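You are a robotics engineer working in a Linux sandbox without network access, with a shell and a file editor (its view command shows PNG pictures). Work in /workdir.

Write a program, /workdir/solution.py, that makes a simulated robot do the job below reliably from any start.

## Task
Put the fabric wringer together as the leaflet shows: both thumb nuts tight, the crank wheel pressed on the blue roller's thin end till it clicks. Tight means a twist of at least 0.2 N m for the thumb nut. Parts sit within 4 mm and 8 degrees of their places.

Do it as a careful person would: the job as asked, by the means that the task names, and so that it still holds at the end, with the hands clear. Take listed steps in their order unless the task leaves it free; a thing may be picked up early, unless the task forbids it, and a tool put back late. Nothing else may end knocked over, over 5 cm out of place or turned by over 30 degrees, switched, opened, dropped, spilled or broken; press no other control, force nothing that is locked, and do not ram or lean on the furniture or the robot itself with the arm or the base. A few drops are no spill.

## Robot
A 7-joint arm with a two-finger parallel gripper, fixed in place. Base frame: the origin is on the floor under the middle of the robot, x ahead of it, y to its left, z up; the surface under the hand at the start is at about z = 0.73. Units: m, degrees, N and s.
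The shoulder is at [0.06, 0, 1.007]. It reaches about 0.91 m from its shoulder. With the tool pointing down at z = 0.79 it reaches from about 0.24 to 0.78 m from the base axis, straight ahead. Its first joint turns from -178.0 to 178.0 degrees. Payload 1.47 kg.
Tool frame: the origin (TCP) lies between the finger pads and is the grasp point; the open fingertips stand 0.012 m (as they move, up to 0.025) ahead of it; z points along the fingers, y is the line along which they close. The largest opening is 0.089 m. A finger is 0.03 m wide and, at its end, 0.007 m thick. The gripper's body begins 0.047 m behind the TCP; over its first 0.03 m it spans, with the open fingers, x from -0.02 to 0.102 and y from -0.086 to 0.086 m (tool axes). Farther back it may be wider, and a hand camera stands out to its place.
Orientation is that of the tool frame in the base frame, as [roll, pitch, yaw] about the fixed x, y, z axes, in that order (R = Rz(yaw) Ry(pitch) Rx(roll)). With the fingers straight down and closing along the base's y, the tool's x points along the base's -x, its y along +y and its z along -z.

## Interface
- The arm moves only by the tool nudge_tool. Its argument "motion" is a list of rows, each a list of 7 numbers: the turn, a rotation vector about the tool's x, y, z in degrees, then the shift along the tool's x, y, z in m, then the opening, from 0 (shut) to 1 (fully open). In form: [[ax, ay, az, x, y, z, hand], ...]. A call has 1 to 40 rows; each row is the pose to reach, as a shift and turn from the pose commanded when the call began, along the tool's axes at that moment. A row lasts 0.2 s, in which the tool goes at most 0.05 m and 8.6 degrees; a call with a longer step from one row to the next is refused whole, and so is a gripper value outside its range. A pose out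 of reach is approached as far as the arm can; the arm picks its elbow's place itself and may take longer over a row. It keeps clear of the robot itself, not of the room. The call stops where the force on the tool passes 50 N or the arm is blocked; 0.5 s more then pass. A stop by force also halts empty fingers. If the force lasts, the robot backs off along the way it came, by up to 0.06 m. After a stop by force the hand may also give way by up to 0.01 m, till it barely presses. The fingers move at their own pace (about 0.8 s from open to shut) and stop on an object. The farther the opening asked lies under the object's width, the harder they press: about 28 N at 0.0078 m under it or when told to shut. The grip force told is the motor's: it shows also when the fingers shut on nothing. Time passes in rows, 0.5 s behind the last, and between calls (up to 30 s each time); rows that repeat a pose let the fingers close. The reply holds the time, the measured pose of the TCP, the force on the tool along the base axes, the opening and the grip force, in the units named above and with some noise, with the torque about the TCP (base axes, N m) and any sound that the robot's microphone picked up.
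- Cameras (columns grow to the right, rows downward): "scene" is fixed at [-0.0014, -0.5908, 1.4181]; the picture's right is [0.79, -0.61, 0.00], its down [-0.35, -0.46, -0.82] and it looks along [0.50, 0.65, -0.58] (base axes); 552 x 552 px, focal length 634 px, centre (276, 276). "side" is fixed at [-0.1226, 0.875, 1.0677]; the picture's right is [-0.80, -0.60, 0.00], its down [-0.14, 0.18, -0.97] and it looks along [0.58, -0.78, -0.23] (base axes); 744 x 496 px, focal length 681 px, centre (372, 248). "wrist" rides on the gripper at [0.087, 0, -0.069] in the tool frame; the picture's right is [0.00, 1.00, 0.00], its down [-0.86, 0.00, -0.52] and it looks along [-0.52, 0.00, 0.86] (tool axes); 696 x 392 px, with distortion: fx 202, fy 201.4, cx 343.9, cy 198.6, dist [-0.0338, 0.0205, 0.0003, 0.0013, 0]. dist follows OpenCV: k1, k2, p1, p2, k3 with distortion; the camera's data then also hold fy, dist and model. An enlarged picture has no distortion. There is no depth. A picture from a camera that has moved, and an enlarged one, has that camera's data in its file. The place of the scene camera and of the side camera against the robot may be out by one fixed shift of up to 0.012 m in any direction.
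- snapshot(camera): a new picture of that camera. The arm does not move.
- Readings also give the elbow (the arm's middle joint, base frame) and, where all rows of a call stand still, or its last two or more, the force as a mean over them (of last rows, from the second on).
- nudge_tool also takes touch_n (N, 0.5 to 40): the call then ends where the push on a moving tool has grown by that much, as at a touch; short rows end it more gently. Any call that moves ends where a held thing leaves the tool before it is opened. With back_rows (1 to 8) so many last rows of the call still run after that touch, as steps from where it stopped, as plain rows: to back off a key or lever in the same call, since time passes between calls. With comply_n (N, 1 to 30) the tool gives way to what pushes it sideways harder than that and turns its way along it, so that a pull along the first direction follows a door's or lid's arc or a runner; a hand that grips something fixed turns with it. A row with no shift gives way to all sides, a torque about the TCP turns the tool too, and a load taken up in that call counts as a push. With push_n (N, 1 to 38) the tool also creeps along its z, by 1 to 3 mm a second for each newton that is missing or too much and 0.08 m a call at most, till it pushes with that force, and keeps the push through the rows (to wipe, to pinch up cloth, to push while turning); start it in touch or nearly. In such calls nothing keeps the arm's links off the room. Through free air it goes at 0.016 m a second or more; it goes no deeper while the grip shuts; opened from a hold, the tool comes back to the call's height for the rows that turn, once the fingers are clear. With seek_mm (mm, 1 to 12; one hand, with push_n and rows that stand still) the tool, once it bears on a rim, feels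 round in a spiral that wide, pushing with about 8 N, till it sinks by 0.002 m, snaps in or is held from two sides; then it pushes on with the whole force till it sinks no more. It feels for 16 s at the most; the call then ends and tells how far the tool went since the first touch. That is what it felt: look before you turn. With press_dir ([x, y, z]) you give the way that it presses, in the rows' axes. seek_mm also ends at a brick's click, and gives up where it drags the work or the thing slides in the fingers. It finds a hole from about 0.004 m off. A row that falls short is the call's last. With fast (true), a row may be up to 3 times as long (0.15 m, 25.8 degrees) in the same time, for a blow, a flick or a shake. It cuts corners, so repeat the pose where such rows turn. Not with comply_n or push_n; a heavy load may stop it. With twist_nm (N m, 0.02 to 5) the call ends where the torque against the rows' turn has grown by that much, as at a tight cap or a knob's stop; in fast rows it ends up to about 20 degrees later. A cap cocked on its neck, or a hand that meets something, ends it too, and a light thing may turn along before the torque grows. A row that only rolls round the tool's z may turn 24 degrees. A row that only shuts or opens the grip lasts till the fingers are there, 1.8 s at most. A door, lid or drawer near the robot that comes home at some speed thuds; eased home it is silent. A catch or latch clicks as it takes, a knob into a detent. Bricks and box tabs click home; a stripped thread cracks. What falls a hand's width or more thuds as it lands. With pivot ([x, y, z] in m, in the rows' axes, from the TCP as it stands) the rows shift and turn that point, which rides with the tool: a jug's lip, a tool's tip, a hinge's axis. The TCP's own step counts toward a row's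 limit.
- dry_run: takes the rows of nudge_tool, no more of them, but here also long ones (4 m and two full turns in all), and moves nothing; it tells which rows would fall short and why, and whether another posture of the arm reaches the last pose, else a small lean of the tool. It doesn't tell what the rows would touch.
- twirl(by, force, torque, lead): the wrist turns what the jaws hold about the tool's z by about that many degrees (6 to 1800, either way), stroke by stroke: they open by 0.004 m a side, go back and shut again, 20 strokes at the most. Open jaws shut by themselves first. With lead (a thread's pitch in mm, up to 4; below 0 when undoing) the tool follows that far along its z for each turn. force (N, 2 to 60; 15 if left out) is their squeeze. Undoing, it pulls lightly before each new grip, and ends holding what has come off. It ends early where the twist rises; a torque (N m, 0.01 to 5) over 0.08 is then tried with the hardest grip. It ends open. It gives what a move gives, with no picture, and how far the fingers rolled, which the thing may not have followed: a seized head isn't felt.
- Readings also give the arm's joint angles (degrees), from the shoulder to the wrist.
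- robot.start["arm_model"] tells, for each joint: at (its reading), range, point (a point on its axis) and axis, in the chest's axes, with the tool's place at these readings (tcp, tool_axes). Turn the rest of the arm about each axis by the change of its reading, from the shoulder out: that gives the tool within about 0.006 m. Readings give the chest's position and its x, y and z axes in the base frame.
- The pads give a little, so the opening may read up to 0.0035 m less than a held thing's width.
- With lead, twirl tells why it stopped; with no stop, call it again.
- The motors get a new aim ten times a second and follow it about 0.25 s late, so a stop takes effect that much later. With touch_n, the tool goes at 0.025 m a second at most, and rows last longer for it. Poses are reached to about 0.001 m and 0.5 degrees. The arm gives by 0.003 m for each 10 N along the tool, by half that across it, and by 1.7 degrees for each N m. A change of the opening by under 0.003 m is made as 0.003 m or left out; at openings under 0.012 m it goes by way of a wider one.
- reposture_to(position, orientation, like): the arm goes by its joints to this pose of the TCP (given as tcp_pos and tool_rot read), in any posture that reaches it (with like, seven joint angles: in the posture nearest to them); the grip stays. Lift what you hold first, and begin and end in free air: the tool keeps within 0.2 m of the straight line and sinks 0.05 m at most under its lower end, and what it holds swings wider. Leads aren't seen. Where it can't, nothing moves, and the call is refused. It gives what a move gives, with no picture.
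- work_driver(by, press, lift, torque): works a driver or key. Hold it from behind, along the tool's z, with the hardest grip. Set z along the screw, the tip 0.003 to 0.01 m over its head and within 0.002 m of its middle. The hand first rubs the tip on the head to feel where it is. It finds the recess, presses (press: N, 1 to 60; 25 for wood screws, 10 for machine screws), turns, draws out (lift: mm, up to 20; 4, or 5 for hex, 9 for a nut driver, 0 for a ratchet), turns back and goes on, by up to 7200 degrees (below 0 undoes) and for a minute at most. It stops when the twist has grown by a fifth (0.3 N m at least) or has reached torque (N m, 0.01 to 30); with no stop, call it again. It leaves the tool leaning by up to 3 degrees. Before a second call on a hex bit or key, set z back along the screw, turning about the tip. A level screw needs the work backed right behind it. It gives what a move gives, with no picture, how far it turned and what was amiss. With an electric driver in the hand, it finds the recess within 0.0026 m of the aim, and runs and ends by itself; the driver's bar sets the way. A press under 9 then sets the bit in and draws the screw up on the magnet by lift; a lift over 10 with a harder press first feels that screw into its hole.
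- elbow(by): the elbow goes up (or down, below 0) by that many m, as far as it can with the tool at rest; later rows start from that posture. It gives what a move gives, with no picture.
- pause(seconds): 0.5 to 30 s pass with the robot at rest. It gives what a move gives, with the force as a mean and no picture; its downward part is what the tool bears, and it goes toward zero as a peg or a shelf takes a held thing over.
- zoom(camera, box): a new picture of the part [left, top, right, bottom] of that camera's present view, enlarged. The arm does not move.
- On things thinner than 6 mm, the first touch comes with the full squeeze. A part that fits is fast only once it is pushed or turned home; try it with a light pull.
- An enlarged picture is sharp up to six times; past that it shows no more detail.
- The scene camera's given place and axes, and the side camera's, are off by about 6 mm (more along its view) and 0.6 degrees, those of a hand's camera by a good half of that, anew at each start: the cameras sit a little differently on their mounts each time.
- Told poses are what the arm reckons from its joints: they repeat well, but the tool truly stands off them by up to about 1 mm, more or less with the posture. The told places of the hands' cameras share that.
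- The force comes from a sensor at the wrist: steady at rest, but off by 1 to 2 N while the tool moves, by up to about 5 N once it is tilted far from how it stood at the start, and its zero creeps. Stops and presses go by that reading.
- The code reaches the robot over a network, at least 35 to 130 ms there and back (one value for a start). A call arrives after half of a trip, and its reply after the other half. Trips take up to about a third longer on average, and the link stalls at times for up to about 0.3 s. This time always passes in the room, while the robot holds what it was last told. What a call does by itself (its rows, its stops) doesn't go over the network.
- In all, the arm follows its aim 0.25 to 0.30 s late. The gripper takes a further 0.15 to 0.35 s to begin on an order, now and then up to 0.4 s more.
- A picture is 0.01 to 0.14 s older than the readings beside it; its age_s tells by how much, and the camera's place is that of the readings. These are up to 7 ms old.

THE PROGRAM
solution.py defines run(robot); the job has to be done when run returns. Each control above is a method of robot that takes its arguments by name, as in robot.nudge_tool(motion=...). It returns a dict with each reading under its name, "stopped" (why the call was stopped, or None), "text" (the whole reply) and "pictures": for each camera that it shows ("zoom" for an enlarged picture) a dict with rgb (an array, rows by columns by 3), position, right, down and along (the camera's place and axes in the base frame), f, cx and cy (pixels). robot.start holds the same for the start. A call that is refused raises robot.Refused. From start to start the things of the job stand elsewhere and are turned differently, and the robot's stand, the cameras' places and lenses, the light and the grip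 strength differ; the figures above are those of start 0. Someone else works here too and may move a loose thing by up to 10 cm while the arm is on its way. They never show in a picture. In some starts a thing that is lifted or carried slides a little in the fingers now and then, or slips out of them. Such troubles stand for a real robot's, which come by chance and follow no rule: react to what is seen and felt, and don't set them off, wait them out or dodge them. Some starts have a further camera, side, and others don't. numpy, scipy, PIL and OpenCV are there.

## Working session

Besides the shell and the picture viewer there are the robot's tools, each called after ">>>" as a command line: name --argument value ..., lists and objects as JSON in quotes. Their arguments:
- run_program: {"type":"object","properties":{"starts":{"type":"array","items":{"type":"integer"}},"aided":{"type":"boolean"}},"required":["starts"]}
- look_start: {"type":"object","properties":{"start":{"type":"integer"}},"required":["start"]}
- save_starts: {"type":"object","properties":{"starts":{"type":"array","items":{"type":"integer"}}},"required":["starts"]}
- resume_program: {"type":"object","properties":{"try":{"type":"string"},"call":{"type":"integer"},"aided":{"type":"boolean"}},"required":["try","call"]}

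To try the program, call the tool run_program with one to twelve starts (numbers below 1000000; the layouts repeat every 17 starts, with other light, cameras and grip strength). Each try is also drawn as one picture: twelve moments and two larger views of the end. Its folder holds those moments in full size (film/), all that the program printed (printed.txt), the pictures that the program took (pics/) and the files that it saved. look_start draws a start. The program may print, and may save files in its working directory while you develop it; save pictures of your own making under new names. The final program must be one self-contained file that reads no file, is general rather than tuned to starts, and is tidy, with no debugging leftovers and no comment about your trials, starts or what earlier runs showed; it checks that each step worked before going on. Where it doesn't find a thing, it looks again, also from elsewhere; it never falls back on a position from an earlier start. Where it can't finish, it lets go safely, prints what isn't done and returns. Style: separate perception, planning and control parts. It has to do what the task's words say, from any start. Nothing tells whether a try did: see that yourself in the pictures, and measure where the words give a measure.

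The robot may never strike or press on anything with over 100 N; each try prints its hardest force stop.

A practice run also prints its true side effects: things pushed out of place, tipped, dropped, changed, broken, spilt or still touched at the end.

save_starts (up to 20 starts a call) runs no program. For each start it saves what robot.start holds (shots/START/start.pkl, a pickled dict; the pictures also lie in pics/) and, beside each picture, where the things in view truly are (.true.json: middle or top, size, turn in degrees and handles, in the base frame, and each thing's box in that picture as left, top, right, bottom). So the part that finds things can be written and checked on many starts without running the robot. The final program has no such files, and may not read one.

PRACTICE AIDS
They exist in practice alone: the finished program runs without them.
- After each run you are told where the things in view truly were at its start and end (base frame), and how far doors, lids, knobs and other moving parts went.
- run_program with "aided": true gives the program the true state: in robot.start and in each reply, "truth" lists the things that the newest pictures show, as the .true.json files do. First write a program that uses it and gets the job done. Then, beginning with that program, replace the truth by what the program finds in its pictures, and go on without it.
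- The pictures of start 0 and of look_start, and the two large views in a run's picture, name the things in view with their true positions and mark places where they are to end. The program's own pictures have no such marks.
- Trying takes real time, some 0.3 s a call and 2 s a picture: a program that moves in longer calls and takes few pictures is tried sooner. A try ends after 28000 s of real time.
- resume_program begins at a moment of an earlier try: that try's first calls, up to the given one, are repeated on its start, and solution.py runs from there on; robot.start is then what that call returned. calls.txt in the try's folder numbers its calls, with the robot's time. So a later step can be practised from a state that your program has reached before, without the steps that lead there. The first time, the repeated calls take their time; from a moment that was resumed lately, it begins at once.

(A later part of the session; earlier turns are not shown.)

```bash
cd /workdir && cat src/42_plan*
```

```text
class Bench:
    """What is known to be on the table."""

    def __init__(self, height):
        self.height, self.frame, self.outward, self.limit = height, None, X, np.inf
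        self.fitted, self.loose, self.cradles, self.spots = [], [], [], []

    def place_frame(self, frame, height):
        self.height = height
        self.frame = self.on_mat(frame)
        sides = [e * frame[:3, axis] for e in ENDS for axis in (0, 1)]
        self.outward = max(sides, key=lambda side: side @ frame[:3, 3])

    @property
    def capped(self):
        return not self.wanted(BAR)

    def wanted(self, kind):
        """How many parts of a kind are still to be fitted."""
        return sum(s.kind is kind for s in LEAFLET) - sum(k is kind for k, _ in self.fitted)

    def lacks(self, kind):
        return sum(i.kind is kind and i.merit > 0.52 for i in self.loose) < self.wanted(kind)

    def take_in(self, found):
        """Keeps the likeliest of the known and the newly seen parts, as many as are wanted."""
        items = [i for i in sifted(self.loose + found) if i.middle @ self.outward < self.limit]
        self.loose = [item for n, item in enumerate(items)
                      if sum(i.kind is item.kind for i in items[:n]) < self.wanted(item.kind)]

    def note_layout(self):
        """Learns from the parts as laid out which way the mat runs and where it surely is."""
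        long_parts = [i for i in self.loose if i.kind.patch is not None]
        points = np.array([self.frame[:3, 3], *(i.middle for i in long_parts)])[:, :2]
        if len(points) > 3:
            across = np.append(np.linalg.eigh(np.cov(points.T))[1][:, 0], 0)
            self.outward = across * np.sign(across @ self.outward)
            self.limit = (points @ self.outward[:2]).max() + 0.07
            self.take_in([])
        self.cradles = [(i.kind.cradle, self.on_mat(i.anchor())) for i in long_parts if i.kind.cradle]
        places = np.array([self.frame[:3, 3], *(i.middle for i in self.loose)])
        places += 0.2 * (places.mean(axis=0) - places)
        self.spots = [self.on_mat(pose(a + s * (b - a))) for s in (0, 0.25, 0.5)
                      for a, b in itertools.permutations(places, 2)]

    def on_mat(self, where):
        return shifted(where, (self.height - where[2, 3]) * Z)

    def in_frame(self, item):
        middle = apply(inverse(self.frame), item.middle)
        return bool((np.abs(middle[:2]) < FRAME.solid.bounds[1, :2] + 0.01).all())

    def wringer(self):
        if self.frame is None:
            return []
        return [(FRAME.solid, self.frame), *((k.room, self.frame @ at) for k, at in self.fitted)]

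    def bodies(self, without=None):
        return [*self.wringer(), *self.cradles,
                *((i.kind.room, i.pose) for i in self.loose if i is not without)]

    def sunk(self, item):
        """How far an item reaches below the mat's top, if it lies beside the mat."""
        depth = self.height - apply(item.pose, item.kind.skin)[:, 2].min()
        return depth if depth > 4 * MM else 0.0

    def floor(self, points, item=None):
        """Height of the surface under each point.  Beside the mat it's known only at an item."""
        heights = np.full(len(points), self.height)
        if item is not None and self.sunk(item):
            outline = apply(item.pose, item.kind.skin)
            foot = outline[outline[:, 2] < outline[:, 2].min() + 1.5 * MM]
            heights[points @ self.outward < (foot @ self.outward).max() - MM] -= self.sunk(item)
        return heights

    def gap(self, points, without=None, enough=0.03):
        """How far the points stay from all things on the table, up to a distance that is enough."""
        low, high = points.min(axis=0) - enough, points.max(axis=0) + enough
        for solid, where in self.bodies(without):
            corners = apply(where, solid.corners)
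            if (corners.max(axis=0) > low).all() and (corners.min(axis=0) < high).all():
                local = apply(inverse(where), points)
                near = ((local > solid.bounds[0] - enough) & (local < solid.bounds[1] + enough)).all(1)
                if near.any():
                    enough = min(enough, solid.distance(local[near]).min())
                    if enough <= 0:
                        break
        return enough

    def room_to_turn(self, goal):
        """Whether the frame meets nothing on the table on its way to another pose."""
        others = [*self.cradles, *((item.kind.room, item.pose) for item in self.loose)]
        outline = FRAME.skin[::5]
        return all(solid.distance(apply(inverse(where) @ stance, outline)).min() > 0.01
                   for stance in between([self.frame, goal], 0.02, 10)[1:] for solid, where in others)

    def free_spots(self, item, count):
        """Roomy places on the mat, not far from an item."""
        def merit(spot):
            room = self.gap(spot[None, :3, 3] + 0.02 * Z, item, 0.07)
            from_frame = FRAME.solid.distance(apply(inverse(self.frame), [spot[:3, 3]]))[0]
            return (room + 0.3 * min(from_frame, 0.14) - 0.1 * abs(np.hypot(*spot[:2, 3]) - 0.47)
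                    - 0.05 * np.linalg.norm(spot[:3, 3] - item.middle))

        chosen = []
        for spot in sorted(self.spots, key=merit, reverse=True):
            if len(chosen) < count and all(gap_between(spot, s)[0] > 0.05 for s in chosen):
                chosen.append(spot)
        return chosen


class Grip:
    """A way to hold a part, as the tool's pose in the part's frame.

    The fingers close along `closing` and point along `down`, leaning by `tilt` degrees about the
    closing line.  The point `centre` of the part lies `depth` behind their tips and `side` toward
    the hand camera.  Lengths in millimetres.
    """

    def __init__(self, width, centre, closing, down, depth, side=0, tilt=0, cost=0.0):
        along = turn(closing, tilt) @ down
        axes = np.array([np.cross(closing, along), closing, along]).T
        self.pose = pose(np.array(centre) * MM - axes @ (side * MM, 0, fingertip(width) - depth * MM), axes)
        self.width, self.cost = width, cost


def fitting_grips(kind):
    """The grips with which a part can go in.  On a long part, an end lies under the camera."""
    def both_ways(centre, closing, down, choices):
        return [Grip(kind.across, centre, e * closing, down, *choice) for e in ENDS for choice in choices]

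    if kind is PAN:
        return both_ways((0, 0, 16), Y, -Z, [(9.5, 18)])
    if kind is BAR:
        return both_ways((0, 0, 12), Y, -Z, [(10, -25)])
    if kind in (BLUE_ROLLER, WHITE_ROLLER):
        return both_ways((0, 0, 0), Y, X, [(9, 18), (5, 18, 0, 0.3)])
    if kind is ROD:
        return both_ways((0, 0, 0), Y, X, [(7, -27), (4, -27, 0, 0.3)])
    if kind is SPRING:
        return both_ways((0, 0, 20), X, -Z, [(5, side, 0, abs(side) / 10) for side in (0, -8, 8)])
    if kind is NUT:
        return both_ways((0, 0, 15), Y, -Z, [(12, 0)])[:1]
    if kind is WHEEL:
        return both_ways((0, 0, 25), Y, -Z, [(11.6, 0, tilt, abs(abs(tilt) - 45) / 50)
                                             for tilt in (-55, -45, -35, 35, 45)])[:5]
    depth = 6.5 if kind is BEARING else 4
    return both_ways((0, 0, 9), X, -Z, [(depth, side, 0, abs(side) / 20) for side in (0, -7, 7)]
                     + [(3, 0, tilt, 1.0) for tilt in (-15, 15)])


def shifting_grips(item, rest, sunk=0.0):
    """The best grips on a small part that keep the fingers off the table now and in a new rest.

    sunk: how far the part now reaches below the surface that the fingers have to clear.
    """
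    kind, (down, later) = item.kind, (p[:3, :3].T @ -Z for p in (item.pose, rest))
    if not kind.round:
        jaws = [(kind.across, X), (0.030, Y)]
    else:
        tipped = [unit(np.cross(Z, d)) for d in (down, later) if abs(d[2]) < 0.97]
        jaws = [(kind.across, c) for c in tipped[:1] or [turn(Z, a) @ X for a in range(0, 180, 30)]]
    skin = kind.solid.skin(MM) / MM
    offsets = np.array(list(itertools.product(range(-20, 21), np.arange(-8, 12.1, 0.5))))
    grips = []
    for (width, axis), e, tilt in itertools.product(jaws, ENDS, TILTS):
        closing = e * axis
        if max(abs(closing @ down), abs(closing @ later)) > 0.2:
            continue
        contact = skin[skin @ closing > (skin @ closing).max() - 0.1]
        contact = contact[::1 + len(contact) // 80]
        centre = contact.mean(axis=0) - closing * (contact @ closing).mean()
        level = unit(down - closing * (closing @ down))
        along = turn(closing, tilt) @ level
        plane = np.array([np.cross(along, closing), along])
        free = np.all([(centre + offsets @ plane) @ d + 15 * abs(plane[0] @ d) < (skin @ d).max() - gap
                       for d, gap in ((down, 1.5 + sunk / MM), (later, 1.5))], axis=0)
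        within = ((contact - centre) @ plane.T)[None] - offsets[:, None]
        bite = np.minimum(15 - np.abs(within[..., 0]), -within[..., 1]).clip(0, 3).mean(axis=1) / 3
        costs = np.where(free & (bite > 0.08), 0.3 / (bite + 0.01) + np.abs(offsets[:, 0]) / 30, np.inf)
        for index in {np.where(zone, costs, np.inf).argmin()
                      for zone in (True, offsets[:, 0] > 7, offsets[:, 0] < -7)}:
            if np.isfinite(costs[index]):
                side, depth = offsets[index]
                grips.append(Grip(width, centre, closing, level, depth, side, tilt,
                                  costs[index] + (tilt / 60) ** 2 / 2))
    return grips


def placings(kind, rest, spots):
    """Poses of a small part that stands in a given way on the spots, turned every way."""
    rest = shifted(rest, -apply(rest, kind.solid.middle) * (1, 1, 0)
                   - Z * apply(rest, kind.skin)[:, 2].min())
    return [spot @ spin(Z, yaw) @ rest for spot in spots for yaw in range(0, 360, 30)]


class Plan:
    """How a part gets from where it lies to a goal: pick and put are poses of the tool."""

    def __init__(self, cost, grip, pick, opening, goal, drop):
        self.cost, self.grip, self.pick, self.opening = cost, grip, pick, opening
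        self.goal, self.drop, self.shifting = goal, drop, False


def cost_of(plan):
    return plan.cost if plan else 100


class Planner:
    """Chooses grips, postures and paths that keep the hand clear of everything."""

    MARGIN = 0.018

    def __init__(self, kinematics, bench, eye):
        self.kinematics, self.bench, self.eye = kinematics, bench, eye
        self.spurned = []

    def efforts(self, tools, lift=0.06):
        """The strain of each tool pose, infinite unless the arm can also rise from it."""
        tools = np.array(tools).reshape(-1, 4, 4)
        efforts = np.full(len(tools), np.inf)
        sane = tools[:, 2, 2] < -0.25
        if sane.any():
            both = np.concatenate([tools[sane], [shifted(t, lift * Z) for t in tools[sane]]])
            efforts[sane] = self.kinematics.postures(both)[1].reshape(2, -1).max(axis=0)
        return efforts

    def aversion(self, tool):
        """A cost for trying again at a pose of the tool at which something went wrong."""
        gaps = [gap_between(tool, other) for other in self.spurned]
        return sum(2.5 for distance, angle in gaps if distance < 0.02 and angle < 8)

    def off_floor(self, tool, width, item=None):
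        points = apply(tool, hand_skin(width))
        height = points[:, 2] - self.bench.floor(points, item)
        return height.min() > 1.2 * MM and height[hand_skin(width)[:, 2] < -0.04].min() > 5 * MM

    def crowding(self, tool, opening, without, least=2.3 * MM):
        """A cost for how near the hand comes to other things, at a pose and just above it."""
        skin = hand_skin(opening)
        fingers, body = (apply(tool, skin[(skin[:, 2] > -0.04) == low]) for low in (True, False))
        gap = min(self.bench.gap(points + rise * Z, without, 0.012 + extra) - extra
                  for points, extra in ((fingers, 0), (body, 3 * MM)) for rise in (0, 0.02, 0.05, 0.1))
        return np.inf if gap < least else (1 - gap / 0.012) ** 2

    def hidden(self, item, tool):
        """Whether the wringer stands between the hand camera and an item."""
        eye = apply(tool, self.eye)
        rays = item.surroundings(0) - eye
        lengths = np.linalg.norm(rays, axis=1)
        return any((solid.cast(apply(inverse(where), eye), rays @ where[:3, :3])[0] < 1 - 0.01 / lengths).any()
                   for solid, where in self.bench.wringer())

    def best_pick(self, item, grips, likenesses, without):
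        """Cost, tool pose and opening of the easiest way to take an item with one of the grips."""
        picks = [(item.pose @ like @ g.pose, g.width) for like in likenesses for g in grips]
        picks = [(tool, width) for tool, width in picks
                 if tool[2, 2] < -0.45 and self.off_floor(tool, width, item)]
        efforts = self.efforts([tool for tool, _ in picks]) + [self.aversion(p[0]) for p in picks]
        if item.kind.patch is not None:
            efforts += [8 * (1 + tool[2, 2]) for tool, _ in picks]
        best = (np.inf, None, None)
        for index in np.argsort(efforts):
            tool, width = picks[index]
            for spare, narrowness in ((0.016, 0), (0.007, 0.4)):
                cost = efforts[index] + narrowness
                if cost < best[0]:
                    cost += self.crowding(tool, width + spare, without)
                    cost += 1.5 * (item.kind in SMALL_KINDS and self.hidden(item, hovering(tool)))
                    best = min(best, (cost, tool, width + spare), key=lambda option: option[0])
        return best

    def best_put(self, item, grip, goals, drops):
        """Cost, goal and height of release of the easiest way to bring a gripped item there."""
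        opening = grip.width + RELEASE
        options = []
        for goal in goals:
            for drop in drops:
                tool = shifted(goal @ grip.pose, drop * Z)
                if tool[2, 2] < -0.25 and self.off_floor(tool, grip.width):
                    crowding = self.crowding(tool, opening, item)
                    if np.isfinite(crowding):
                        cost = 0.5 * crowding + (drop - drops[0]) / 0.01 + self.aversion(tool)
                        options.append((cost, goal, drop, tool))
                        break
        if not options:
            return np.inf, None, None
        tools = [o[3] for o in options]
        costs = np.minimum(self.efforts(tools), self.efforts(tools, 0.018) + 0.7)
        costs += [o[0] for o in options]
        return costs.min(), *options[costs.argmin()][1:3]

    def plan(self, item, grips, goals, drops=(0.0,), likenesses=(UPRIGHT,), patience=12):
        """The cheapest way to bring an item to one of the goals, or None."""
        best = None
        for grip in sorted(grips, key=lambda g: g.cost):
            if patience == 0:
                break
            if not self.off_floor(shifted(goals[0] @ grip.pose, drops[-1] * Z), grip.width):
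                continue
            taking, pick, opening = self.best_pick(item, [grip], likenesses, item)
            if np.isfinite(taking):
                putting, goal, drop = self.best_put(item, grip, goals, drops)
                if np.isfinite(putting):
                    patience -= 1
                    if best is None or grip.cost + taking + putting < best.cost:
                        best = Plan(grip.cost + taking + putting, grip, pick, opening, goal, drop)
        return best

    def suits(self, item, plan):
        """Whether a plan's pick is still clear of the things around the item."""
        return np.isfinite(self.crowding(plan.pick, plan.opening, item, 1.6 * MM))

    def plan_fitting(self, item, step):
        """The way from where an item lies straight into the wringer, if there is one."""
        kind = item.kind
        likenesses = [like for like in kind.likenesses
                      if kind.patch is not None or (item.pose @ like)[2, 2] > 0.95]
        return self.plan(item, fitting_grips(kind), [self.bench.frame @ s for s in step.seats],
                         step.drops, likenesses)

    def plan_shifting(self, item):
        """The way to a roomy spot: upright if possible, else lying so that it can be stood up."""
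        kind, spots = item.kind, self.bench.free_spots(item, 4)
        uprights = (UPRIGHT, END_FOR_END) if kind in (SPRING, BEARING) else (UPRIGHT,)
        depths = {0.0, self.bench.sunk(item)}

        def grips_for(rest):
            return [grip for sunk in depths for grip in shifting_grips(item, rest, sunk)]

        for rest in uprights:
            plan = self.plan(item, grips_for(rest), placings(kind, rest, spots[:2]))
            if plan:
                return plan
        down = item.pose[:3, :3].T @ -Z
        side = unit(down * (1, 1, 0)) if abs(down[2]) < 0.9 else Y
        if not kind.round:
            side = Y * (np.sign(side[1]) or 1)
        lying = pose(rotation=aligning(side, -Z))
        grips = [grip for rest in uprights for grip in shifting_grips(Item(kind, lying), rest)
                 if (rest @ grip.pose)[2, 2] < -0.45]
        goals = placings(kind, lying, spots)
        costs = np.array([self.best_pick(Item(kind, goal), grips, [UPRIGHT], item)[0]
                          for goal in goals])
        goals = [goals[i] for i in np.argsort(costs)[:6] if np.isfinite(costs[i])]
        return self.plan(item, grips_for(lying), goals) if goals else None

    def plan_dragging(self, item):
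        """Where the shut fingers press on a hemmed-in part, and the way to draw it out, or None."""
        outline = apply(item.pose, item.kind.skin)
        if abs(outline[:, 2].min() - self.bench.height) > 4 * MM:
            return None
        central = outline[np.hypot(*(outline - item.middle)[:, :2].T) < 0.016]
        top = item.middle * (1, 1, 0) + (central[:, 2].max() + fingertip(0)) * Z
        here, options = self.bench.gap(outline, item), []
        for yaw in range(0, 360, 15):
            way = 0.04 * turn(Z, yaw) @ X
            gaps = [self.bench.gap(outline + share * way, item) for share in (0.2, 0.4, 0.7, 1)]
            if min(gaps) > min(here, 4 * MM) - MM:
                astray = min(np.hypot(*(item.middle + way - s[:3, 3])[:2]) for s in self.bench.spots)
                options.append((astray / 3 - gaps[-1] - min(gaps), way))
        for _, way in sorted(options, key=lambda option: option[0]):
            tools = [pose(top, downward(heading(way) + yaw)) for yaw in (0, 180, 90, -90)]
            costs = self.efforts(tools) + (0, 0, 1, 1) + [
                self.aversion(t) + sum(self.crowding(shifted(t, share * way), 0, item)
                                       for share in (0, 0.5, 1)) for t in tools]
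            if np.isfinite(costs.min()):
                return tools[costs.argmin()], way
        return None

    def can_put(self, step):
        """Whether some grip takes a step's part up to its place and into it."""
        goals = [self.bench.frame @ seat for seat in step.seats]
        run_up = 0.04 * self.bench.frame[:3, :3] @ step.way
        for grip in fitting_grips(step.kind):
            efforts = self.efforts([shifted(goal @ grip.pose, run_up) for goal in goals], 0.018)
            within = list(itertools.compress(goals, np.isfinite(efforts)))
            if np.isfinite(self.best_put(None, grip, within, step.drops)[0]):
                return True
        return False

    def plan_turning(self, item, step):
        """A pose of the wringer at which the hand reaches a step's place, if it doesn't as it is.

        The wringer is also drawn in, so that it has room to be turned back.
        """
        if self.can_put(step):
            return None
        options = []
        for angle, way in itertools.product(range(30, 121, 15), ENDS):
            other = Planner(self.kinematics, copy.copy(self.bench), self.eye)
            stance = other.bench.frame = self.bench.frame @ pose(-WHEEL_ROOM * X, turn(Z, way * angle))
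            if self.bench.room_to_turn(stance) and other.can_put(step):
                options.append((cost_of(other.plan_fitting(item, step)) + angle / 90, stance))
        return min(options, key=lambda option: option[0])[1] if options else None

    def wringer_handle(self, goal):
        """The tool's pose in the frame that holds the top bar best on the way to a goal."""
        def cost(handle):
            joints, strains = self.kinematics.postures([self.bench.frame @ handle, goal @ handle])
            return strains.sum() + np.ptp(joints, axis=0).max() / 100

        grips = [Grip(BAR.across, (0, 0, 12), e * Y, -Z, 11) for e in ENDS]
        return min((BAR_SEAT @ grip.pose for grip in grips), key=cost)

    def cleared(self, tool, cloud):
        """The pose, raised till a cloud of points that rides with the tool is clear of all."""
        while True:
            points = apply(tool, cloud)
            room = min(self.bench.gap(points, None, self.MARGIN),
                       points[:, 2].min() - self.bench.height)
            if room > self.MARGIN - 0.1 * MM:
                return tool
            tool = shifted(tool, max(self.MARGIN - room, 5 * MM) * Z)

    def within_reach(self, tool, cloud):
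        """The nearest pose in free air that the arm reaches: more upright, or nearer its middle."""
        outward = (tool[:3, 3] - self.kinematics.shoulder) * (1, 1, 0)
        inward = unit(outward) * np.sign(0.4 - np.linalg.norm(outward))
        lean, axis = angle_between(tool[:3, 2], -Z), np.cross(tool[:3, 2], -Z)
        righted = [pose(tool[:3, 3], turn(axis, by) @ tool[:3, :3])
                   for by in np.arange(2, min(lean, 15) + 0.1, 2)]
        for option in [tool, *righted, *(shifted(tool, by * inward) for by in np.arange(1, 20) * 0.015)]:
            free = self.cleared(option, cloud)
            if np.isfinite(self.efforts([free], 0.015)[0]):
                return free
        return None

    def path(self, start, joints, end, end_joints, cloud):
        """Waypoints that rise over whatever lies between two poses, and turn as the joints do."""
        turned = np.abs(end_joints - joints)[4:].max()
        count = math.ceil(max(1, gap_between(start, end)[0] / 0.025, turned / 12))
        shares = np.linspace(0, 1, count + 1)
        guides = self.kinematics.forward(joints + np.outer(shares, end_joints - joints))[0]
        ends = np.array([start[:3, 3], end[:3, 3]]) - guides[[0, -1], :3, 3] * (1, 1, 0)
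        poses = [pose(guide[:3, 3] * (1, 1, 0) + ends[0] + s * (ends[1] - ends[0]), guide[:3, :3])
                 for s, guide in zip(shares, guides)]
        poses[0], poses[-1] = start, end
        heights = np.array([self.cleared(p, cloud)[2, 3] for p in poses])
        heights = np.minimum(np.maximum.accumulate(heights),
                             np.maximum.accumulate(heights[::-1])[::-1])
        heights = ndimage.maximum_filter1d(heights, 3, mode="nearest")
        return [shifted(p, (h - p[2, 3]) * Z) for p, h in zip(poses, heights)] + [end]


def crosswise(frame):
    """The heading across the frame that leads away from the robot."""
    return heading(frame[:3, 1] * np.copysign(1, frame[:3, 1] @ frame[:3, 3]))


def hovering(pick):
    """The tool pose from which the hand has its last look at a part."""
    return shifted(pick @ pose(-0.05 * Z), 0.025 * Z)


def viewpoint(camera, point, yaw, distance, aside=15, lean=0):
    """The tool pose from which a point lies that far from the hand camera.

    aside: the angle from the fingers' direction to the point.  lean: how far the fingers point
    away from straight down, toward the camera's side.
    """
    rotation = downward(yaw) @ turn(Y, lean)
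    return pose(point - rotation @ (camera.told[:3, 3] + distance * turn(Y, -aside) @ Z), rotation)


class Step:
    """One line of the leaflet: a part and its place in the frame (millimetres).

    entry: how far from its place it first meets the frame.  turns: the ways round in which it
    may go there.  drops: how far above its place it may be let go, the best first.  way: the
    direction from which it comes.  Nudges are the pushes (N) that help it in, each with how far
    around it feels for the way.  Slack is how far short of its place it may seem to stop.
    """

    def __init__(self, kind, place, entry, turns=(UPRIGHT,), drops=(0,), way=Z):
        self.kind, self.entry, self.drops, self.way = kind, entry * MM, np.array(drops) * MM, way
        self.seats = [pose(np.array(place) * MM) @ t for t in turns]
        self.nudges = [(7, 4 * MM)] if kind in (NUT, WHEEL) else [(6, 0), (9, 0), (12, 0)]
        self.slack = {PAN: 12, ROD: 4.5, BAR: 7, BLUE_ROLLER: 7, WHITE_ROLLER: 7}.get(kind, 2) * MM
        self.play = (1, 1, 0.5, 2, 2, 2) if kind in SMALL_KINDS else (1.2, 0.7, 0.4, 0.3, 0.3, 0.5)

    def mishaps(self):
        """Where the part may have been caught on the way to its seat."""
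        seat, middle = self.seats[0], pose(self.kind.solid.middle)
        tilts = (0, 30, -30, 60, -60, 90) if self.kind is SPRING else (0,)
        caught = [shifted(seat @ middle @ spin(X, tilt) @ inverse(middle), rise * self.way)
                  for tilt in tilts for rise in np.arange(0, self.entry + 8 * MM, 4 * MM)
                  if tilt or rise > min(self.slack, 7 * MM)]
        if self.kind is ROD:
            caught += [pose(seat[:3, 3] + (e * 7 * MM, 0, 4 * MM), turn(Y, 2 * e) @ seat[:3, :3])
                       for e in ENDS]
        return caught


RELEASE = 6 * MM
WHEEL_ROOM = 33 * MM  # how much longer the wringer is with its wheel
TILTS = (0, -15, 15, -32, 32, -45, 45, -58, 58)
ANY_WAY = [spin(Z, yaw) for yaw in range(0, 360, 30)]
LEAFLET = [
    Step(PAN, (0, 0, 13.3), 5.3),
    *(Step(BEARING, (e * 105, 0, 27.3), 106.7, drops=range(50, 80, 2)) for e in ENDS),
    Step(BLUE_ROLLER, (0, 0, 52.3), 88.7, [LYING]),
    Step(WHITE_ROLLER, (0, 0, 88.3), 52.7, [LYING]),
    *(Step(BLOCK, (e * 105, 0, 95.3), 38.7, drops=(0, 2, 4, 8)) for e in ENDS),
    *(Step(SPRING, (e * 105, 0, 113.3), 20.7, drops=(4.5,)) for e in ENDS),
    Step(BAR, BAR_SEAT[:3, 3] / MM, 26),
    *(Step(NUT, (e * 105, e * 17.5, 146), 14, ANY_WAY) for e in ENDS),
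    *(Step(ROD, (0, e * 45.5, 70.5), 11,
           [pose(e * np.clip(20 - lean, 0, 8) / 2 * MM * Y) @ spin(X, -e * lean) @ LYING
            for lean in (40, 35, 30, 25, 20, 15, 13.5, 12, 9, 3)], range(0, 80, 2)) for e in ENDS),
    Step(WHEEL, (120.5, 0, 52.3), 17, [LYING @ way for way in ANY_WAY], way=X),
]
```

```bash
cd /workdir && cat src/50_arm* src/52_move* src/60_scout*
```

```text
# ======================================================================================
# Control
# ======================================================================================

class Setback(Exception):
    """A step went wrong in a way that a fresh look and another try may mend."""


class Dropped(Setback):
    """The part has left the fingers."""

    def __init__(self):
        super().__init__("the part left the fingers")


class Arm:
    """Moves the tool by poses in the base frame and keeps the latest readings."""

    GIVE = 0.3 * MM

    def __init__(self, robot):
        self.robot, self.clicked = robot, False
        self._read(robot.start)
        self.aim = self.tool
        self.opening = self.width

    def _read(self, reply):
        rotation = Rotation.from_euler("xyz", reply["tool_rot"], degrees=True).as_matrix()
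        self.tool = pose(reply["tcp_pos"], rotation)
        self.joints = np.array(reply["joint angles"])
        self.force = np.array(reply.get("mean force") or reply["ft_force"])
        self.torque = np.array(reply["wrist_torque"])
        self.width = reply["grip_width"]
        self.text = reply["text"]
        heard = [line for line in self.text.splitlines() if line.startswith("heard")]
        self.clicked |= any("snap" in line or "click" in line for line in heard)

    def _rows(self, poses):
        hand = min(1.0, self.opening / FULL_OPENING)
        steps = [inverse(self.aim) @ p for p in poses]
        return [[*rotation_vector(s[:3, :3]).tolist(), *s[:3, 3].tolist(), hand] for s in steps]

    def _track(self, expected):
        """Keeps the commanded pose in step with the measured one, past the arm's small scatter."""
        shift = self.tool[:3, 3] - expected[:3, 3]
        lean = rotation_vector(self.tool[:3, :3] @ expected[:3, :3].T)
        slack = 0.8 * MM + 0.3 * MM * np.linalg.norm(self.force)
        shift -= np.clip(shift, -slack, slack)
        lean -= np.clip(lean, -0.5, 0.5)
        self.aim = pose(expected[:3, 3] + shift, turn(lean, np.linalg.norm(lean)) @ expected[:3, :3])

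    def follow(self, waypoints, stride=0.04, swing=8.0, hold=0, **options):
        """Goes through the poses.  Returns whether a touch or a block has stopped it."""
        poses = between([self.aim, *waypoints], stride, swing)[1:]
        poses += poses[-1:] * hold
        while poses:
            count = 1
            while count < min(40, len(poses)) and gap_between(self.aim, poses[count])[1] < 165:
                count += 1
            batch, poses = poses[:count], poses[count:]
            reply = self.robot.nudge_tool(motion=self._rows(batch), **options)
            self._read(reply)
            why = reply["stopped"] or ""
            if "as much as was asked" in why:
                self._track(self._nearest_on([self.aim, *batch]))
                return True
            if why or "out of reach" in self.text:
                self._halt(why)
                return True
            self._track(batch[-1])
        return False

    def _halt(self, why):
        """Takes the arm's pose as its aim after a call that has ended early."""
        self.aim = self.tool
        if "left the tool" in why:
            raise Dropped

    def _nearest_on(self, poses):
        fine = between(poses, 0.2 * MM, 0.3)
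        places = np.array([p[:3, 3] + 0.03 * p[:3, 0] for p in fine])
        here = self.tool[:3, 3] + 0.03 * self.tool[:3, 0]
        return fine[np.linalg.norm(places - here, axis=1).argmin()]

    def move(self, *waypoints, **options):
        """A move through free air, which nothing ought to stop."""
        if self.follow(waypoints, **options):
            raise Setback("the arm stopped short")

    def feel(self, target, newtons, stride=0.005):
        """A slow move that ends at a touch.  Returns whether it touched."""
        return self.follow([target], stride=stride, touch_n=newtons)

    def push(self, direction, newtons, seek=0):
        """Presses on with a steady force, and gives way to the sides or feels round for a hole."""
        before, manner = self.force, {"seek_mm": seek / MM} if seek else {"comply_n": 1}
        reply = self.robot.nudge_tool(motion=self._rows([self.aim] * 4), push_n=newtons,
                                      press_dir=(direction @ self.aim[:3, :3]).tolist(), **manner)
        self._read(reply)
        self._halt(reply["stopped"] or "")
        pressing = max(0, (before - self.force) @ direction)
        self.aim = shifted(self.tool, self.GIVE * pressing * direction)

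    def rub(self, offsets, newtons):
        """Slides the fingertips through level offsets while they press down with a steady force."""
        start = self.aim
        poses = between([start, *(shifted(start, offset) for offset in offsets)], 4 * MM, 1)[1:]
        self._read(self.robot.nudge_tool(motion=self._rows([start] * 3 + poses), push_n=newtons))
        self.aim = self.tool

    def true_up(self):
        """Takes out most of the small miss between the commanded pose and the measured one."""
        miss = np.clip(self.aim[:3, 3] - self.tool[:3, 3], -MM, MM)
        self.follow([shifted(self.aim, 0.7 * miss)])

    def set_opening(self, opening):
        self.opening = max(0.0, opening)
        self.follow([self.aim])

    def reaches(self, waypoints):
        """Whether the arm, from its present posture, gets through the poses."""
        stride, swing = 0.05, 12.0
        while len(poses := between([self.aim, *waypoints], stride, swing)[1:]) > 40:
            stride, swing, waypoints = stride * 1.3, swing * 1.3, waypoints[::-2][::-1]
        return "every row is in reach" in self.robot.dry_run(motion=self._rows(poses))["text"]

    def reposture(self, target, joints):
        """Goes to a pose by way of the joints.  Returns whether there was a way."""
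        angles = Rotation.from_matrix(target[:3, :3]).as_euler("xyz", degrees=True)
        try:
            reply = self.robot.reposture_to(position=target[:3, 3].tolist(),
                                            orientation=angles.tolist(), like=joints.tolist())
        except self.robot.Refused:
            return False
        self._read(reply)
        self._track(target)
        if reply["stopped"]:
            self._halt(reply["stopped"])
            raise Setback("the arm stopped short")
        return True

    def rest(self):
        """Stands still for a moment, for a steady reading of the force."""
        self._read(self.robot.pause(seconds=0.5))

    def twirl(self, degrees, pitch, torque=None):
        """Screws what is between the fingers.  Returns how far, and if the torque was reached."""
        limit = {"torque": torque} if torque else {}
        reply = self.robot.twirl(by=float(np.clip(degrees, -1800, 1800)), lead=pitch / MM, **limit)
        self._read(reply)
        self.aim, self.opening = self.tool, self.width
        return abs(reply["fingers rolled"]), "rose to the torque" in (reply["stopped"] or "")


class Hand:
    """Takes the hand, and the part in it, through free air and up to things."""

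    EASING = 4 * MM  # the arm's give, lifted by this much, takes about 13 N off a heavy thing

    def __init__(self, arm, planner):
        self.arm, self.planner = arm, planner
        self.load = None

    def body(self):
        return hand_solid(round(self.arm.width, 4)), self.arm.tool

    def bodies(self):
        """The hand and its load, as things that hide others."""
        loads = [(self.load.kind.room, self.arm.tool @ self.load.pose)] if self.load else []
        return [self.body(), *loads]

    def cloud(self):
        """Points on the hand and its load, in the tool frame."""
        points = hand_skin(round(max(self.arm.width, self.arm.opening), 3))
        if self.load:
            points = np.vstack([points, apply(self.load.pose, self.load.kind.skin)])
        return points

    def move(self, *waypoints, stride=0.04):
        self.arm.move(*waypoints, stride=min(stride, 0.03) if self.load else stride, hold=1)
        if self.load and self.arm.width < self.load.kind.across / 2:
            raise Dropped

    def free_pose(self, tool):
        """The nearest pose that is clear of all things and within reach."""
        free = self.planner.within_reach(tool, self.cloud())
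        if free is None:
            raise Setback("a place is out of reach")
        return free

    def _path(self, end):
        joints, strain = self.planner.kinematics.postures([end])
        if not np.isfinite(strain[0]):
            raise Setback("a place is out of reach")
        return self.planner.path(self.arm.aim, self.arm.joints, end, joints[0], self.cloud())

    def aloft(self, tool):
        """The same turn of the tool, high up where the arm can swing freely."""
        shoulder = self.planner.kinematics.shoulder
        outward = unit((tool[:3, 3] - shoulder) * (1, 1, 0))
        above = (shoulder + 0.15 * tool[:3, 2]) * (1, 1, 0) + (self.planner.bench.height + 0.32) * Z
        options = [pose(above + radius * outward, tool[:3, :3]) for radius in (0.42, 0.5, 0.34, 0.58)]
        return options[np.isfinite(self.planner.kinematics.postures(options)[1]).argmax()]

    def climb(self):
        """Goes high up without turning, over whatever lies on the way."""
        here, joints = self.arm.aim, self.arm.joints
        self.arm.follow(self.planner.path(here, joints, self.aloft(here), joints, self.cloud()))

    def swing(self, end):
        """Goes by the arm's joints, from high up, to a pose that is high up too."""
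        here = self.arm.aim[:3, 3]
        plain = self.aloft(pose(here, downward(heading(here - self.planner.kinematics.shoulder))))
        joints, strain = self.planner.kinematics.postures([end, plain])
        if not np.isfinite(strain[0]):
            raise Setback("a place is out of reach")
        if not self.arm.reposture(end, joints[0]):
            if not self.arm.reposture(plain, joints[1]):
                self.arm.follow([plain])
            if not self.arm.reposture(end, joints[0]):
                raise Setback("the arm finds no way to change its posture")

    def travel(self, end):
        """Goes to a pose over everything between; changes the arm's posture if it has to."""
        path = self._path(end)
        if not self.arm.reaches(path):
            self.climb()
            self.swing(self.aloft(end))
            path = self._path(end)
        self.move(*path)

    def rise(self):
        """Goes up till it is clear of all things."""
        above = self.planner.cleared(self.arm.aim, self.cloud())
        if above[2, 3] > self.arm.aim[2, 3]:
            free = self.planner.within_reach(self.arm.aim, self.cloud())
            straight = free is None or np.hypot(*(free - above)[:2, 3]) > MM
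            self.arm.follow([above if straight else free], stride=0.02)

    def let_go(self):
        """Opens the fingers a little and draws them back."""
        self.load = None
        self.arm.set_opening(self.arm.width + RELEASE + 0.5 * MM)
        self.arm.follow([self.arm.aim @ pose(-0.02 * Z)], stride=0.007)
        self.rise()

    def drag(self, item, tool, way):
        """Draws a part along the table, with the shut fingers pressing on its top."""
        self.arm.opening = 0.0
        self.travel(self.free_pose(shifted(tool, 0.03 * Z)))
        self.move(shifted(tool, (self.arm.aim[2, 3] - tool[2, 3]) * Z), shifted(tool, 8 * MM * Z))
        if self.arm.feel(shifted(tool, -0.018 * Z), 3, 0.003):
            self.arm.follow([shifted(self.arm.aim, -MM * Z)])
            self.arm.feel(shifted(self.arm.aim, way), 10, 0.004)
            item.pose = shifted(item.pose, 0.75 * way)
        item.seen_closely = False
        self.rise()

    def slide(self, start, end, width):
        """Grips a heavy thing, takes some of its weight and slides it to another pose of the tool."""
        self.arm.opening = width + 0.016
        self.travel(self.free_pose(shifted(start, 0.04 * Z)))
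        self.move(shifted(start, 0.02 * Z))
        if self.arm.feel(start, 4):
            raise Setback("the fingers met something on the way down")
        self.arm.set_opening(0)
        if abs(self.arm.width - width) < 4 * MM:
            square, end = self.arm.width, shifted(end, self.EASING * Z)
            way = np.sign(rotation_vector(start[:3, :3].T @ end[:3, :3])[2])
            self.arm.follow([shifted(start, self.EASING * Z)])
            if not self.arm.follow([end], stride=0.004, swing=3):
                self.arm.follow([end @ spin(Z, way * skew(square, self.arm.width))], swing=3)
            self.arm.follow([shifted(self.arm.aim, -self.EASING * Z)])
        self.let_go()

    def grip(self, item, plan):
        """From just above: lowers the fingers round a part and closes them."""
        above = shifted(plan.pick, 0.03 * Z)
        if gap_between(self.arm.aim, above)[1] > 10:
            self.travel(self.free_pose(hovering(plan.pick)))
        self.move(shifted(above, max(0, self.arm.aim[2, 3] - above[2, 3]) * Z), above)
        self.arm.feel(plan.pick, 4)
        if self.arm.tool[2, 3] > plan.pick[2, 3] + 2.5 * MM:
            raise Setback("the fingers met something on the way down")
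        self.arm.set_opening(0)
        if not -4 * MM < self.arm.width - plan.grip.width < 2 * MM:
            self.arm.set_opening(plan.opening)
            raise Setback("the fingers didn't close on the part")
        missed = apply(inverse(self.arm.tool), plan.pick[:3, 3]) * (1, 0, 1)
        self.load = Item(item.kind, shifted(inverse(plan.grip.pose), missed))
        self.planner.bench.loose.remove(item)


# ======================================================================================
# The job
# ======================================================================================

TABLE_HEIGHT = 0.73


class Scout:
    """Takes the hand camera to where things can be seen, and keeps the bench up to date."""

    def __init__(self, hand, camera):
        self.hand, self.arm, self.camera = hand, hand.arm, camera
        self.planner, self.bench = hand.planner, hand.planner.bench
        self.shoulder = self.planner.kinematics.shoulder
        self.doubted = []

    def look(self, points):
        return self.camera.look(self.arm.tool, points)

    def look_around(self, centre, radius):
        return self.look(centre + radius * np.array([X, Y, -X, -Y]) @ self.arm.tool[:3, :3].T)

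    def look_at_load(self, points=()):
        """A view of the load and the points, the tool's pose, and what may hide the load."""
        tool = self.arm.tool
        view = self.look([*apply(tool, self.hand.load.surroundings(0.012)), *points])
        return view, tool, [self.hand.body(), *self.bench.wringer()]

    def on_bench(self, azimuth, radius):
        """The point of the mat's plane at that azimuth and distance from the shoulder."""
        return self.shoulder * (1, 1, 0) + radius * turn(Z, azimuth) @ X + self.bench.height * Z

    def stand(self, point, yaw, distance, aside=15, lean=0):
        tool = viewpoint(self.camera, point, yaw, distance, aside, lean)
        self.hand.travel(self.hand.free_pose(tool))

    def screens(self, without=None):
        """All that may hide a part from the hand camera."""
        return [*self.hand.bodies(), *self.bench.wringer(),
                *(item.body for item in self.bench.loose if item is not without)]

    # The frame

    def frame_near(self, centre, span):
        """The frame's pose, if it shows around a point from where the hand stands."""
        centre = centre * (1, 1, 0) + self.bench.height * Z
        view = self.look_around(centre + 0.05 * Z, span / 2)
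        found = sifted(find(view, [FRAME], centre, span + 0.1, self.hand.bodies()))
        return found[0].pose if found else None

    def find_frame(self):
        """Looks over the table from high up till it has seen the frame."""
        first = heading(self.arm.tool[:3, 3] - self.shoulder)
        for azimuth in np.clip(first + np.array([0, 45, -45, 90, -90]), -130, 130):
            centre = self.on_bench(azimuth, 0.45)
            self.hand.swing(viewpoint(self.camera, centre, azimuth, 0.46, 20, 15))
            view = self.look_around(centre, 1.0)
            for spot in colour_spots(view, FRAME, view.colours["green"], centre, 1.4)[:2]:
                self.stand(spot, heading(spot - self.shoulder), 0.37, 20, 15)
                frame = self.frame_near(spot, 0.4)
                if frame is not None:
                    return frame
        raise Setback("the frame is nowhere to be seen")

    def calibrate(self, frame):
        """Looks at the frame from three sides, to learn the camera's mount and the frame's pose."""
        looks = []
        for yaw in crosswise(frame) + np.array([75, 0, -75]):
            self.stand(frame[:3, 3], yaw, 0.34, 12)
            view = self.look(Item(FRAME, frame).surroundings(0.02))
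            looks.append((view, self.hand.body()))
        frame = self.camera.calibrate(looks, frame)
        if frame is None:
            raise Setback("the frame doesn't show as expected")
        self.bench.place_frame(frame, frame[2, 3])

    def feel_floor(self):
        """Sets the fingertips down in the frame's middle; returns how high over its base they stop."""
        frame = self.bench.frame
        touch = pose(apply(frame, (BASE_PLATE[5] * MM + fingertip(0.02)) * Z), downward(crosswise(frame)))
        self.arm.opening = 0.02
        self.hand.travel(shifted(touch, 0.18 * Z))
        self.hand.move(shifted(touch, 0.03 * Z))
        if not self.arm.feel(shifted(touch, -0.02 * Z), 3, 0.003):
            raise Setback("the frame isn't where it was seen")
        return self.arm.tool[2, 3] - touch[2, 3]

    def touch_base(self):
        """Feels for the frame's base plate, which tells the height that the pictures leave open."""
        error = self.feel_floor()
        self.hand.move(shifted(self.arm.aim, 0.18 * Z))
        self.camera.lower(-error)
        self.bench.place_frame(self.bench.frame, self.bench.height + error)

    def fit_frame(self, view, guess, spread, reach, added=()):
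        """The frame fitted to a view; added are (kind, seat) pairs taken to be fitted too."""
        fitted = [*self.bench.fitted, *added]
        capped = any(kind is BAR for kind, _ in fitted)
        seen = Item(CAPPED_FRAME if capped else FRAME, self.bench.on_mat(guess))
        for reach in (reach, 2 * MM):
            parts = [(kind.room, seen.pose @ at) for kind, at in fitted if kind is not BAR]
            seen = refine(seen, [view], spread, reach, [[*self.hand.bodies(), *parts]])
        seen.merit += 0.08 * capped
        return seen

    def track_frame(self, view, added=()):
        """Measures the frame's pose anew.  Returns False if it fails to show where it ought to."""
        frame, spread = self.bench.frame, (4, 4, 1, 0, 0, 0.05)
        seen = self.fit_frame(view, frame, spread, 4 * MM, added)
        if seen.share < 0.08:
            return True
        for offset in (Y, -Y, X, -X) if seen.merit < 0.7 else ():
            other = self.fit_frame(view, frame @ pose(2 * MM * offset), spread, 2 * MM, added)
            if other.merit > seen.merit + 0.05:
                seen = other
        if seen.merit > 0.44:
            self.bench.frame = seen.pose
        return seen.merit > 0.44

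    def refind_frame(self):
        """Looks for a frame that may have been moved, from one side after another."""
        frame = self.bench.frame
        near = frames_under_bar if self.bench.capped else frames_near
        for yaw in crosswise(frame) + np.array([0, 35, -35]):
            self.stand(frame[:3, 3], yaw, 0.40, 15, 10)
            view = self.look_around(frame[:3, 3], 0.24)
            seen = max((self.fit_frame(view, guess, (7, 7, 1, 0, 0, 3), 7 * MM)
                        for guess in [frame, *near(view, frame)]), key=lambda i: i.merit)
            if seen.merit > 0.5:
                self.bench.frame = seen.pose
                return
        raise Setback("the frame is nowhere to be seen")

    # The loose parts

    def note(self, view, kinds, centre, span):
        """Adds the parts that a view shows to those that are known."""
        for group in ([k for k in kinds if k in LONG_KINDS], [k for k in kinds if k is WHEEL],
                      [k for k in kinds if k in SMALL_KINDS and k is not WHEEL]):
            known = [*self.hand.bodies(), *self.bench.wringer(),
                     *(i.body for i in self.bench.loose
                       if i.merit > 0.55 and i.kind.solid.radius > 0.035 and i.kind not in group)]
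            found = sifted(find(view, group, centre, span, known))
            for item in found:
                if any(item.kind is d.kind and item.clashes(d) for d in self.doubted):
                    item.merit = min(item.merit, 0.41)
            self.bench.take_in(found)

    def survey(self, kinds, least=0, first=None):
        """Looks down from one station after another till enough parts of these kinds are known."""
        frame, outward = self.bench.frame[:3, 3], self.bench.outward
        stations = [frame + out * outward + aside * np.cross(Z, outward) for out, aside in SURVEY]
        for count, centre in enumerate(stations if first is None else [first, *stations]):
            if count >= least and not any(self.bench.lacks(kind) for kind in kinds):
                return
            yaw = heading(outward + unit((centre - self.shoulder) * (1, 1, 0)) / 2)
            tool = self.planner.within_reach(viewpoint(self.camera, centre, yaw, 0.42, 15, 15),
                                             self.hand.cloud())
            if tool is not None:
                self.hand.travel(tool)
                self.note(self.look_around(centre, 0.22), kinds, centre, 0.8)

    def doubt(self, item):
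        """Forgets a part; whatever is seen in its place again will be the last choice."""
        self.bench.loose.remove(item)
        self.doubted.append(item)

    def beside(self, item, outlook):
        """Tool poses near an outlook that give a second view of an item, the best first."""
        cloud, options = self.hand.cloud(), []
        for offset, cost in ((0.075 * Y, 0), (-0.075 * Y, 0), (-0.08 * X, 0.3)):
            tool = self.planner.cleared(shifted(outlook, outlook[:3, :3] @ offset * (1, 1, 0)), cloud)
            share = Sighting.of(self.camera.at(tool), *item.body, screens=self.bench.wringer()).share
            options.append((cost - 3 * share + 2 * gap_between(tool, self.arm.tool)[0]
                            + 4 * (tool - outlook)[2, 3], tool))
        costs = self.planner.efforts([o[1] for o in options], 0.02) / 4 + [o[0] for o in options]
        return [options[i][1] for i in np.argsort(costs) if np.isfinite(costs[i])]

    def confirm(self, item, outlook):
        """Measures a loose part from an outlook and from beside it; forgets it if it isn't there."""
        views, screens = [], []
        for tool in [*self.beside(item, outlook)[:1], outlook]:
            self.hand.travel(tool)
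            views.append(self.look(item.surroundings(0.025)))
            screens.append(self.screens(item))
        seen = locate(item, views, screens, self.bench.height)
        if seen is None or seen.kind is not item.kind:
            self.doubt(item)
            self.bench.take_in([seen] if seen else [])
            raise Setback("it isn't where it was seen")
        item.pose, item.merit = seen.nearest_likeness(item.pose), max(seen.merit, 0.9)
        item.seen_closely = True
        for other in self.bench.loose:
            if other is not item and views[-1].shows(views[-1].project(other.surroundings(0))).all():
                again = refine(other, views[-1:], (2, 2, 0.5, 0, 0, 4), 3 * MM, [self.screens(other)])
                if again.merit > 0.6 and again.share > 0.7:
                    other.pose = again.pose

    def vantages(self, item):
        """Tool poses from which much of a part in or by the wringer shows, the best first."""
        cloud, here, options = self.hand.cloud(), heading(self.arm.tool[:3, 0]), []
        middle = self.bench.frame[:3, 3] * (1, 1, 0) + item.middle * Z
        if item.kind in LONG_KINDS:
            yaws = heading(item.anchor()[:3, 1]) + np.array([0, -25, 25, 180, 155, 205])
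            stands = itertools.product(yaws, (0,), (26, 10, -3))
        else:
            stands = itertools.product(here + np.array([0, 90, -90, 180]), (0, 0.7), (15,))
        for yaw, inward, aside in stands:
            point = item.middle + inward * (middle - item.middle)
            tool = self.planner.cleared(viewpoint(self.camera, point, yaw, 0.22, aside), cloud)
            share = Sighting.of(self.camera.at(tool), *item.body, screens=self.bench.wringer()).share
            options.append((abs(wrap(yaw - here)) / 300 + inward / 10 - aside / 200 - 2 * share, tool))
        costs = self.planner.efforts([o[1] for o in options], 0.02) / 4 + [o[0] for o in options]
        return [options[i][1] for i in np.argsort(costs) if np.isfinite(costs[i])]

    def inspect(self, item):
        """Measures a loose part from where it shows well."""
        self.confirm(item, [*self.vantages(item), self.arm.aim][0])

    def sight_fitted(self, step):
        """How surely the part of a step shows in its seat, and where else it seems to be caught."""
        kind, seat, looks = step.kind, step.seats[0], []
        for tool in self.vantages(Item(kind, self.bench.frame @ seat))[:3]:
            self.hand.travel(tool)
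            view = self.look(Item(kind, self.bench.frame @ seat).surroundings(0.04))
            self.track_frame(view, [(kind, seat)])
            frame, screens = self.bench.frame, [*self.hand.bodies(), *self.bench.wringer()]
            seated = recognise(Item(kind, frame @ seat), view, screens, step.play)
            amiss = max((recognise(Item(kind, frame @ at), view, screens, (2, 2, 1.5, 3, 3, 3))
                         for at in step.mishaps()), key=lambda item: item.merit)
            looks.append((seated, amiss))
            lead = sum(seated.merit + 0.12 - amiss.merit for seated, amiss in looks)
            if seated.merit > 0.6 and lead > 0:
                break
        seated, amiss = (max(items, key=lambda item: item.merit) for items in zip(*looks))
        return seated.merit, amiss if lead < 0 and amiss.merit > 0.55 else None


SURVEY = [(-0.06, -0.27), (-0.08, 0), (-0.06, 0.27), (0.05, 0.15), (0.05, -0.15), (-0.22, -0.15),
          (-0.22, 0.15), (-0.05, 0.5), (-0.05, -0.5)]
```

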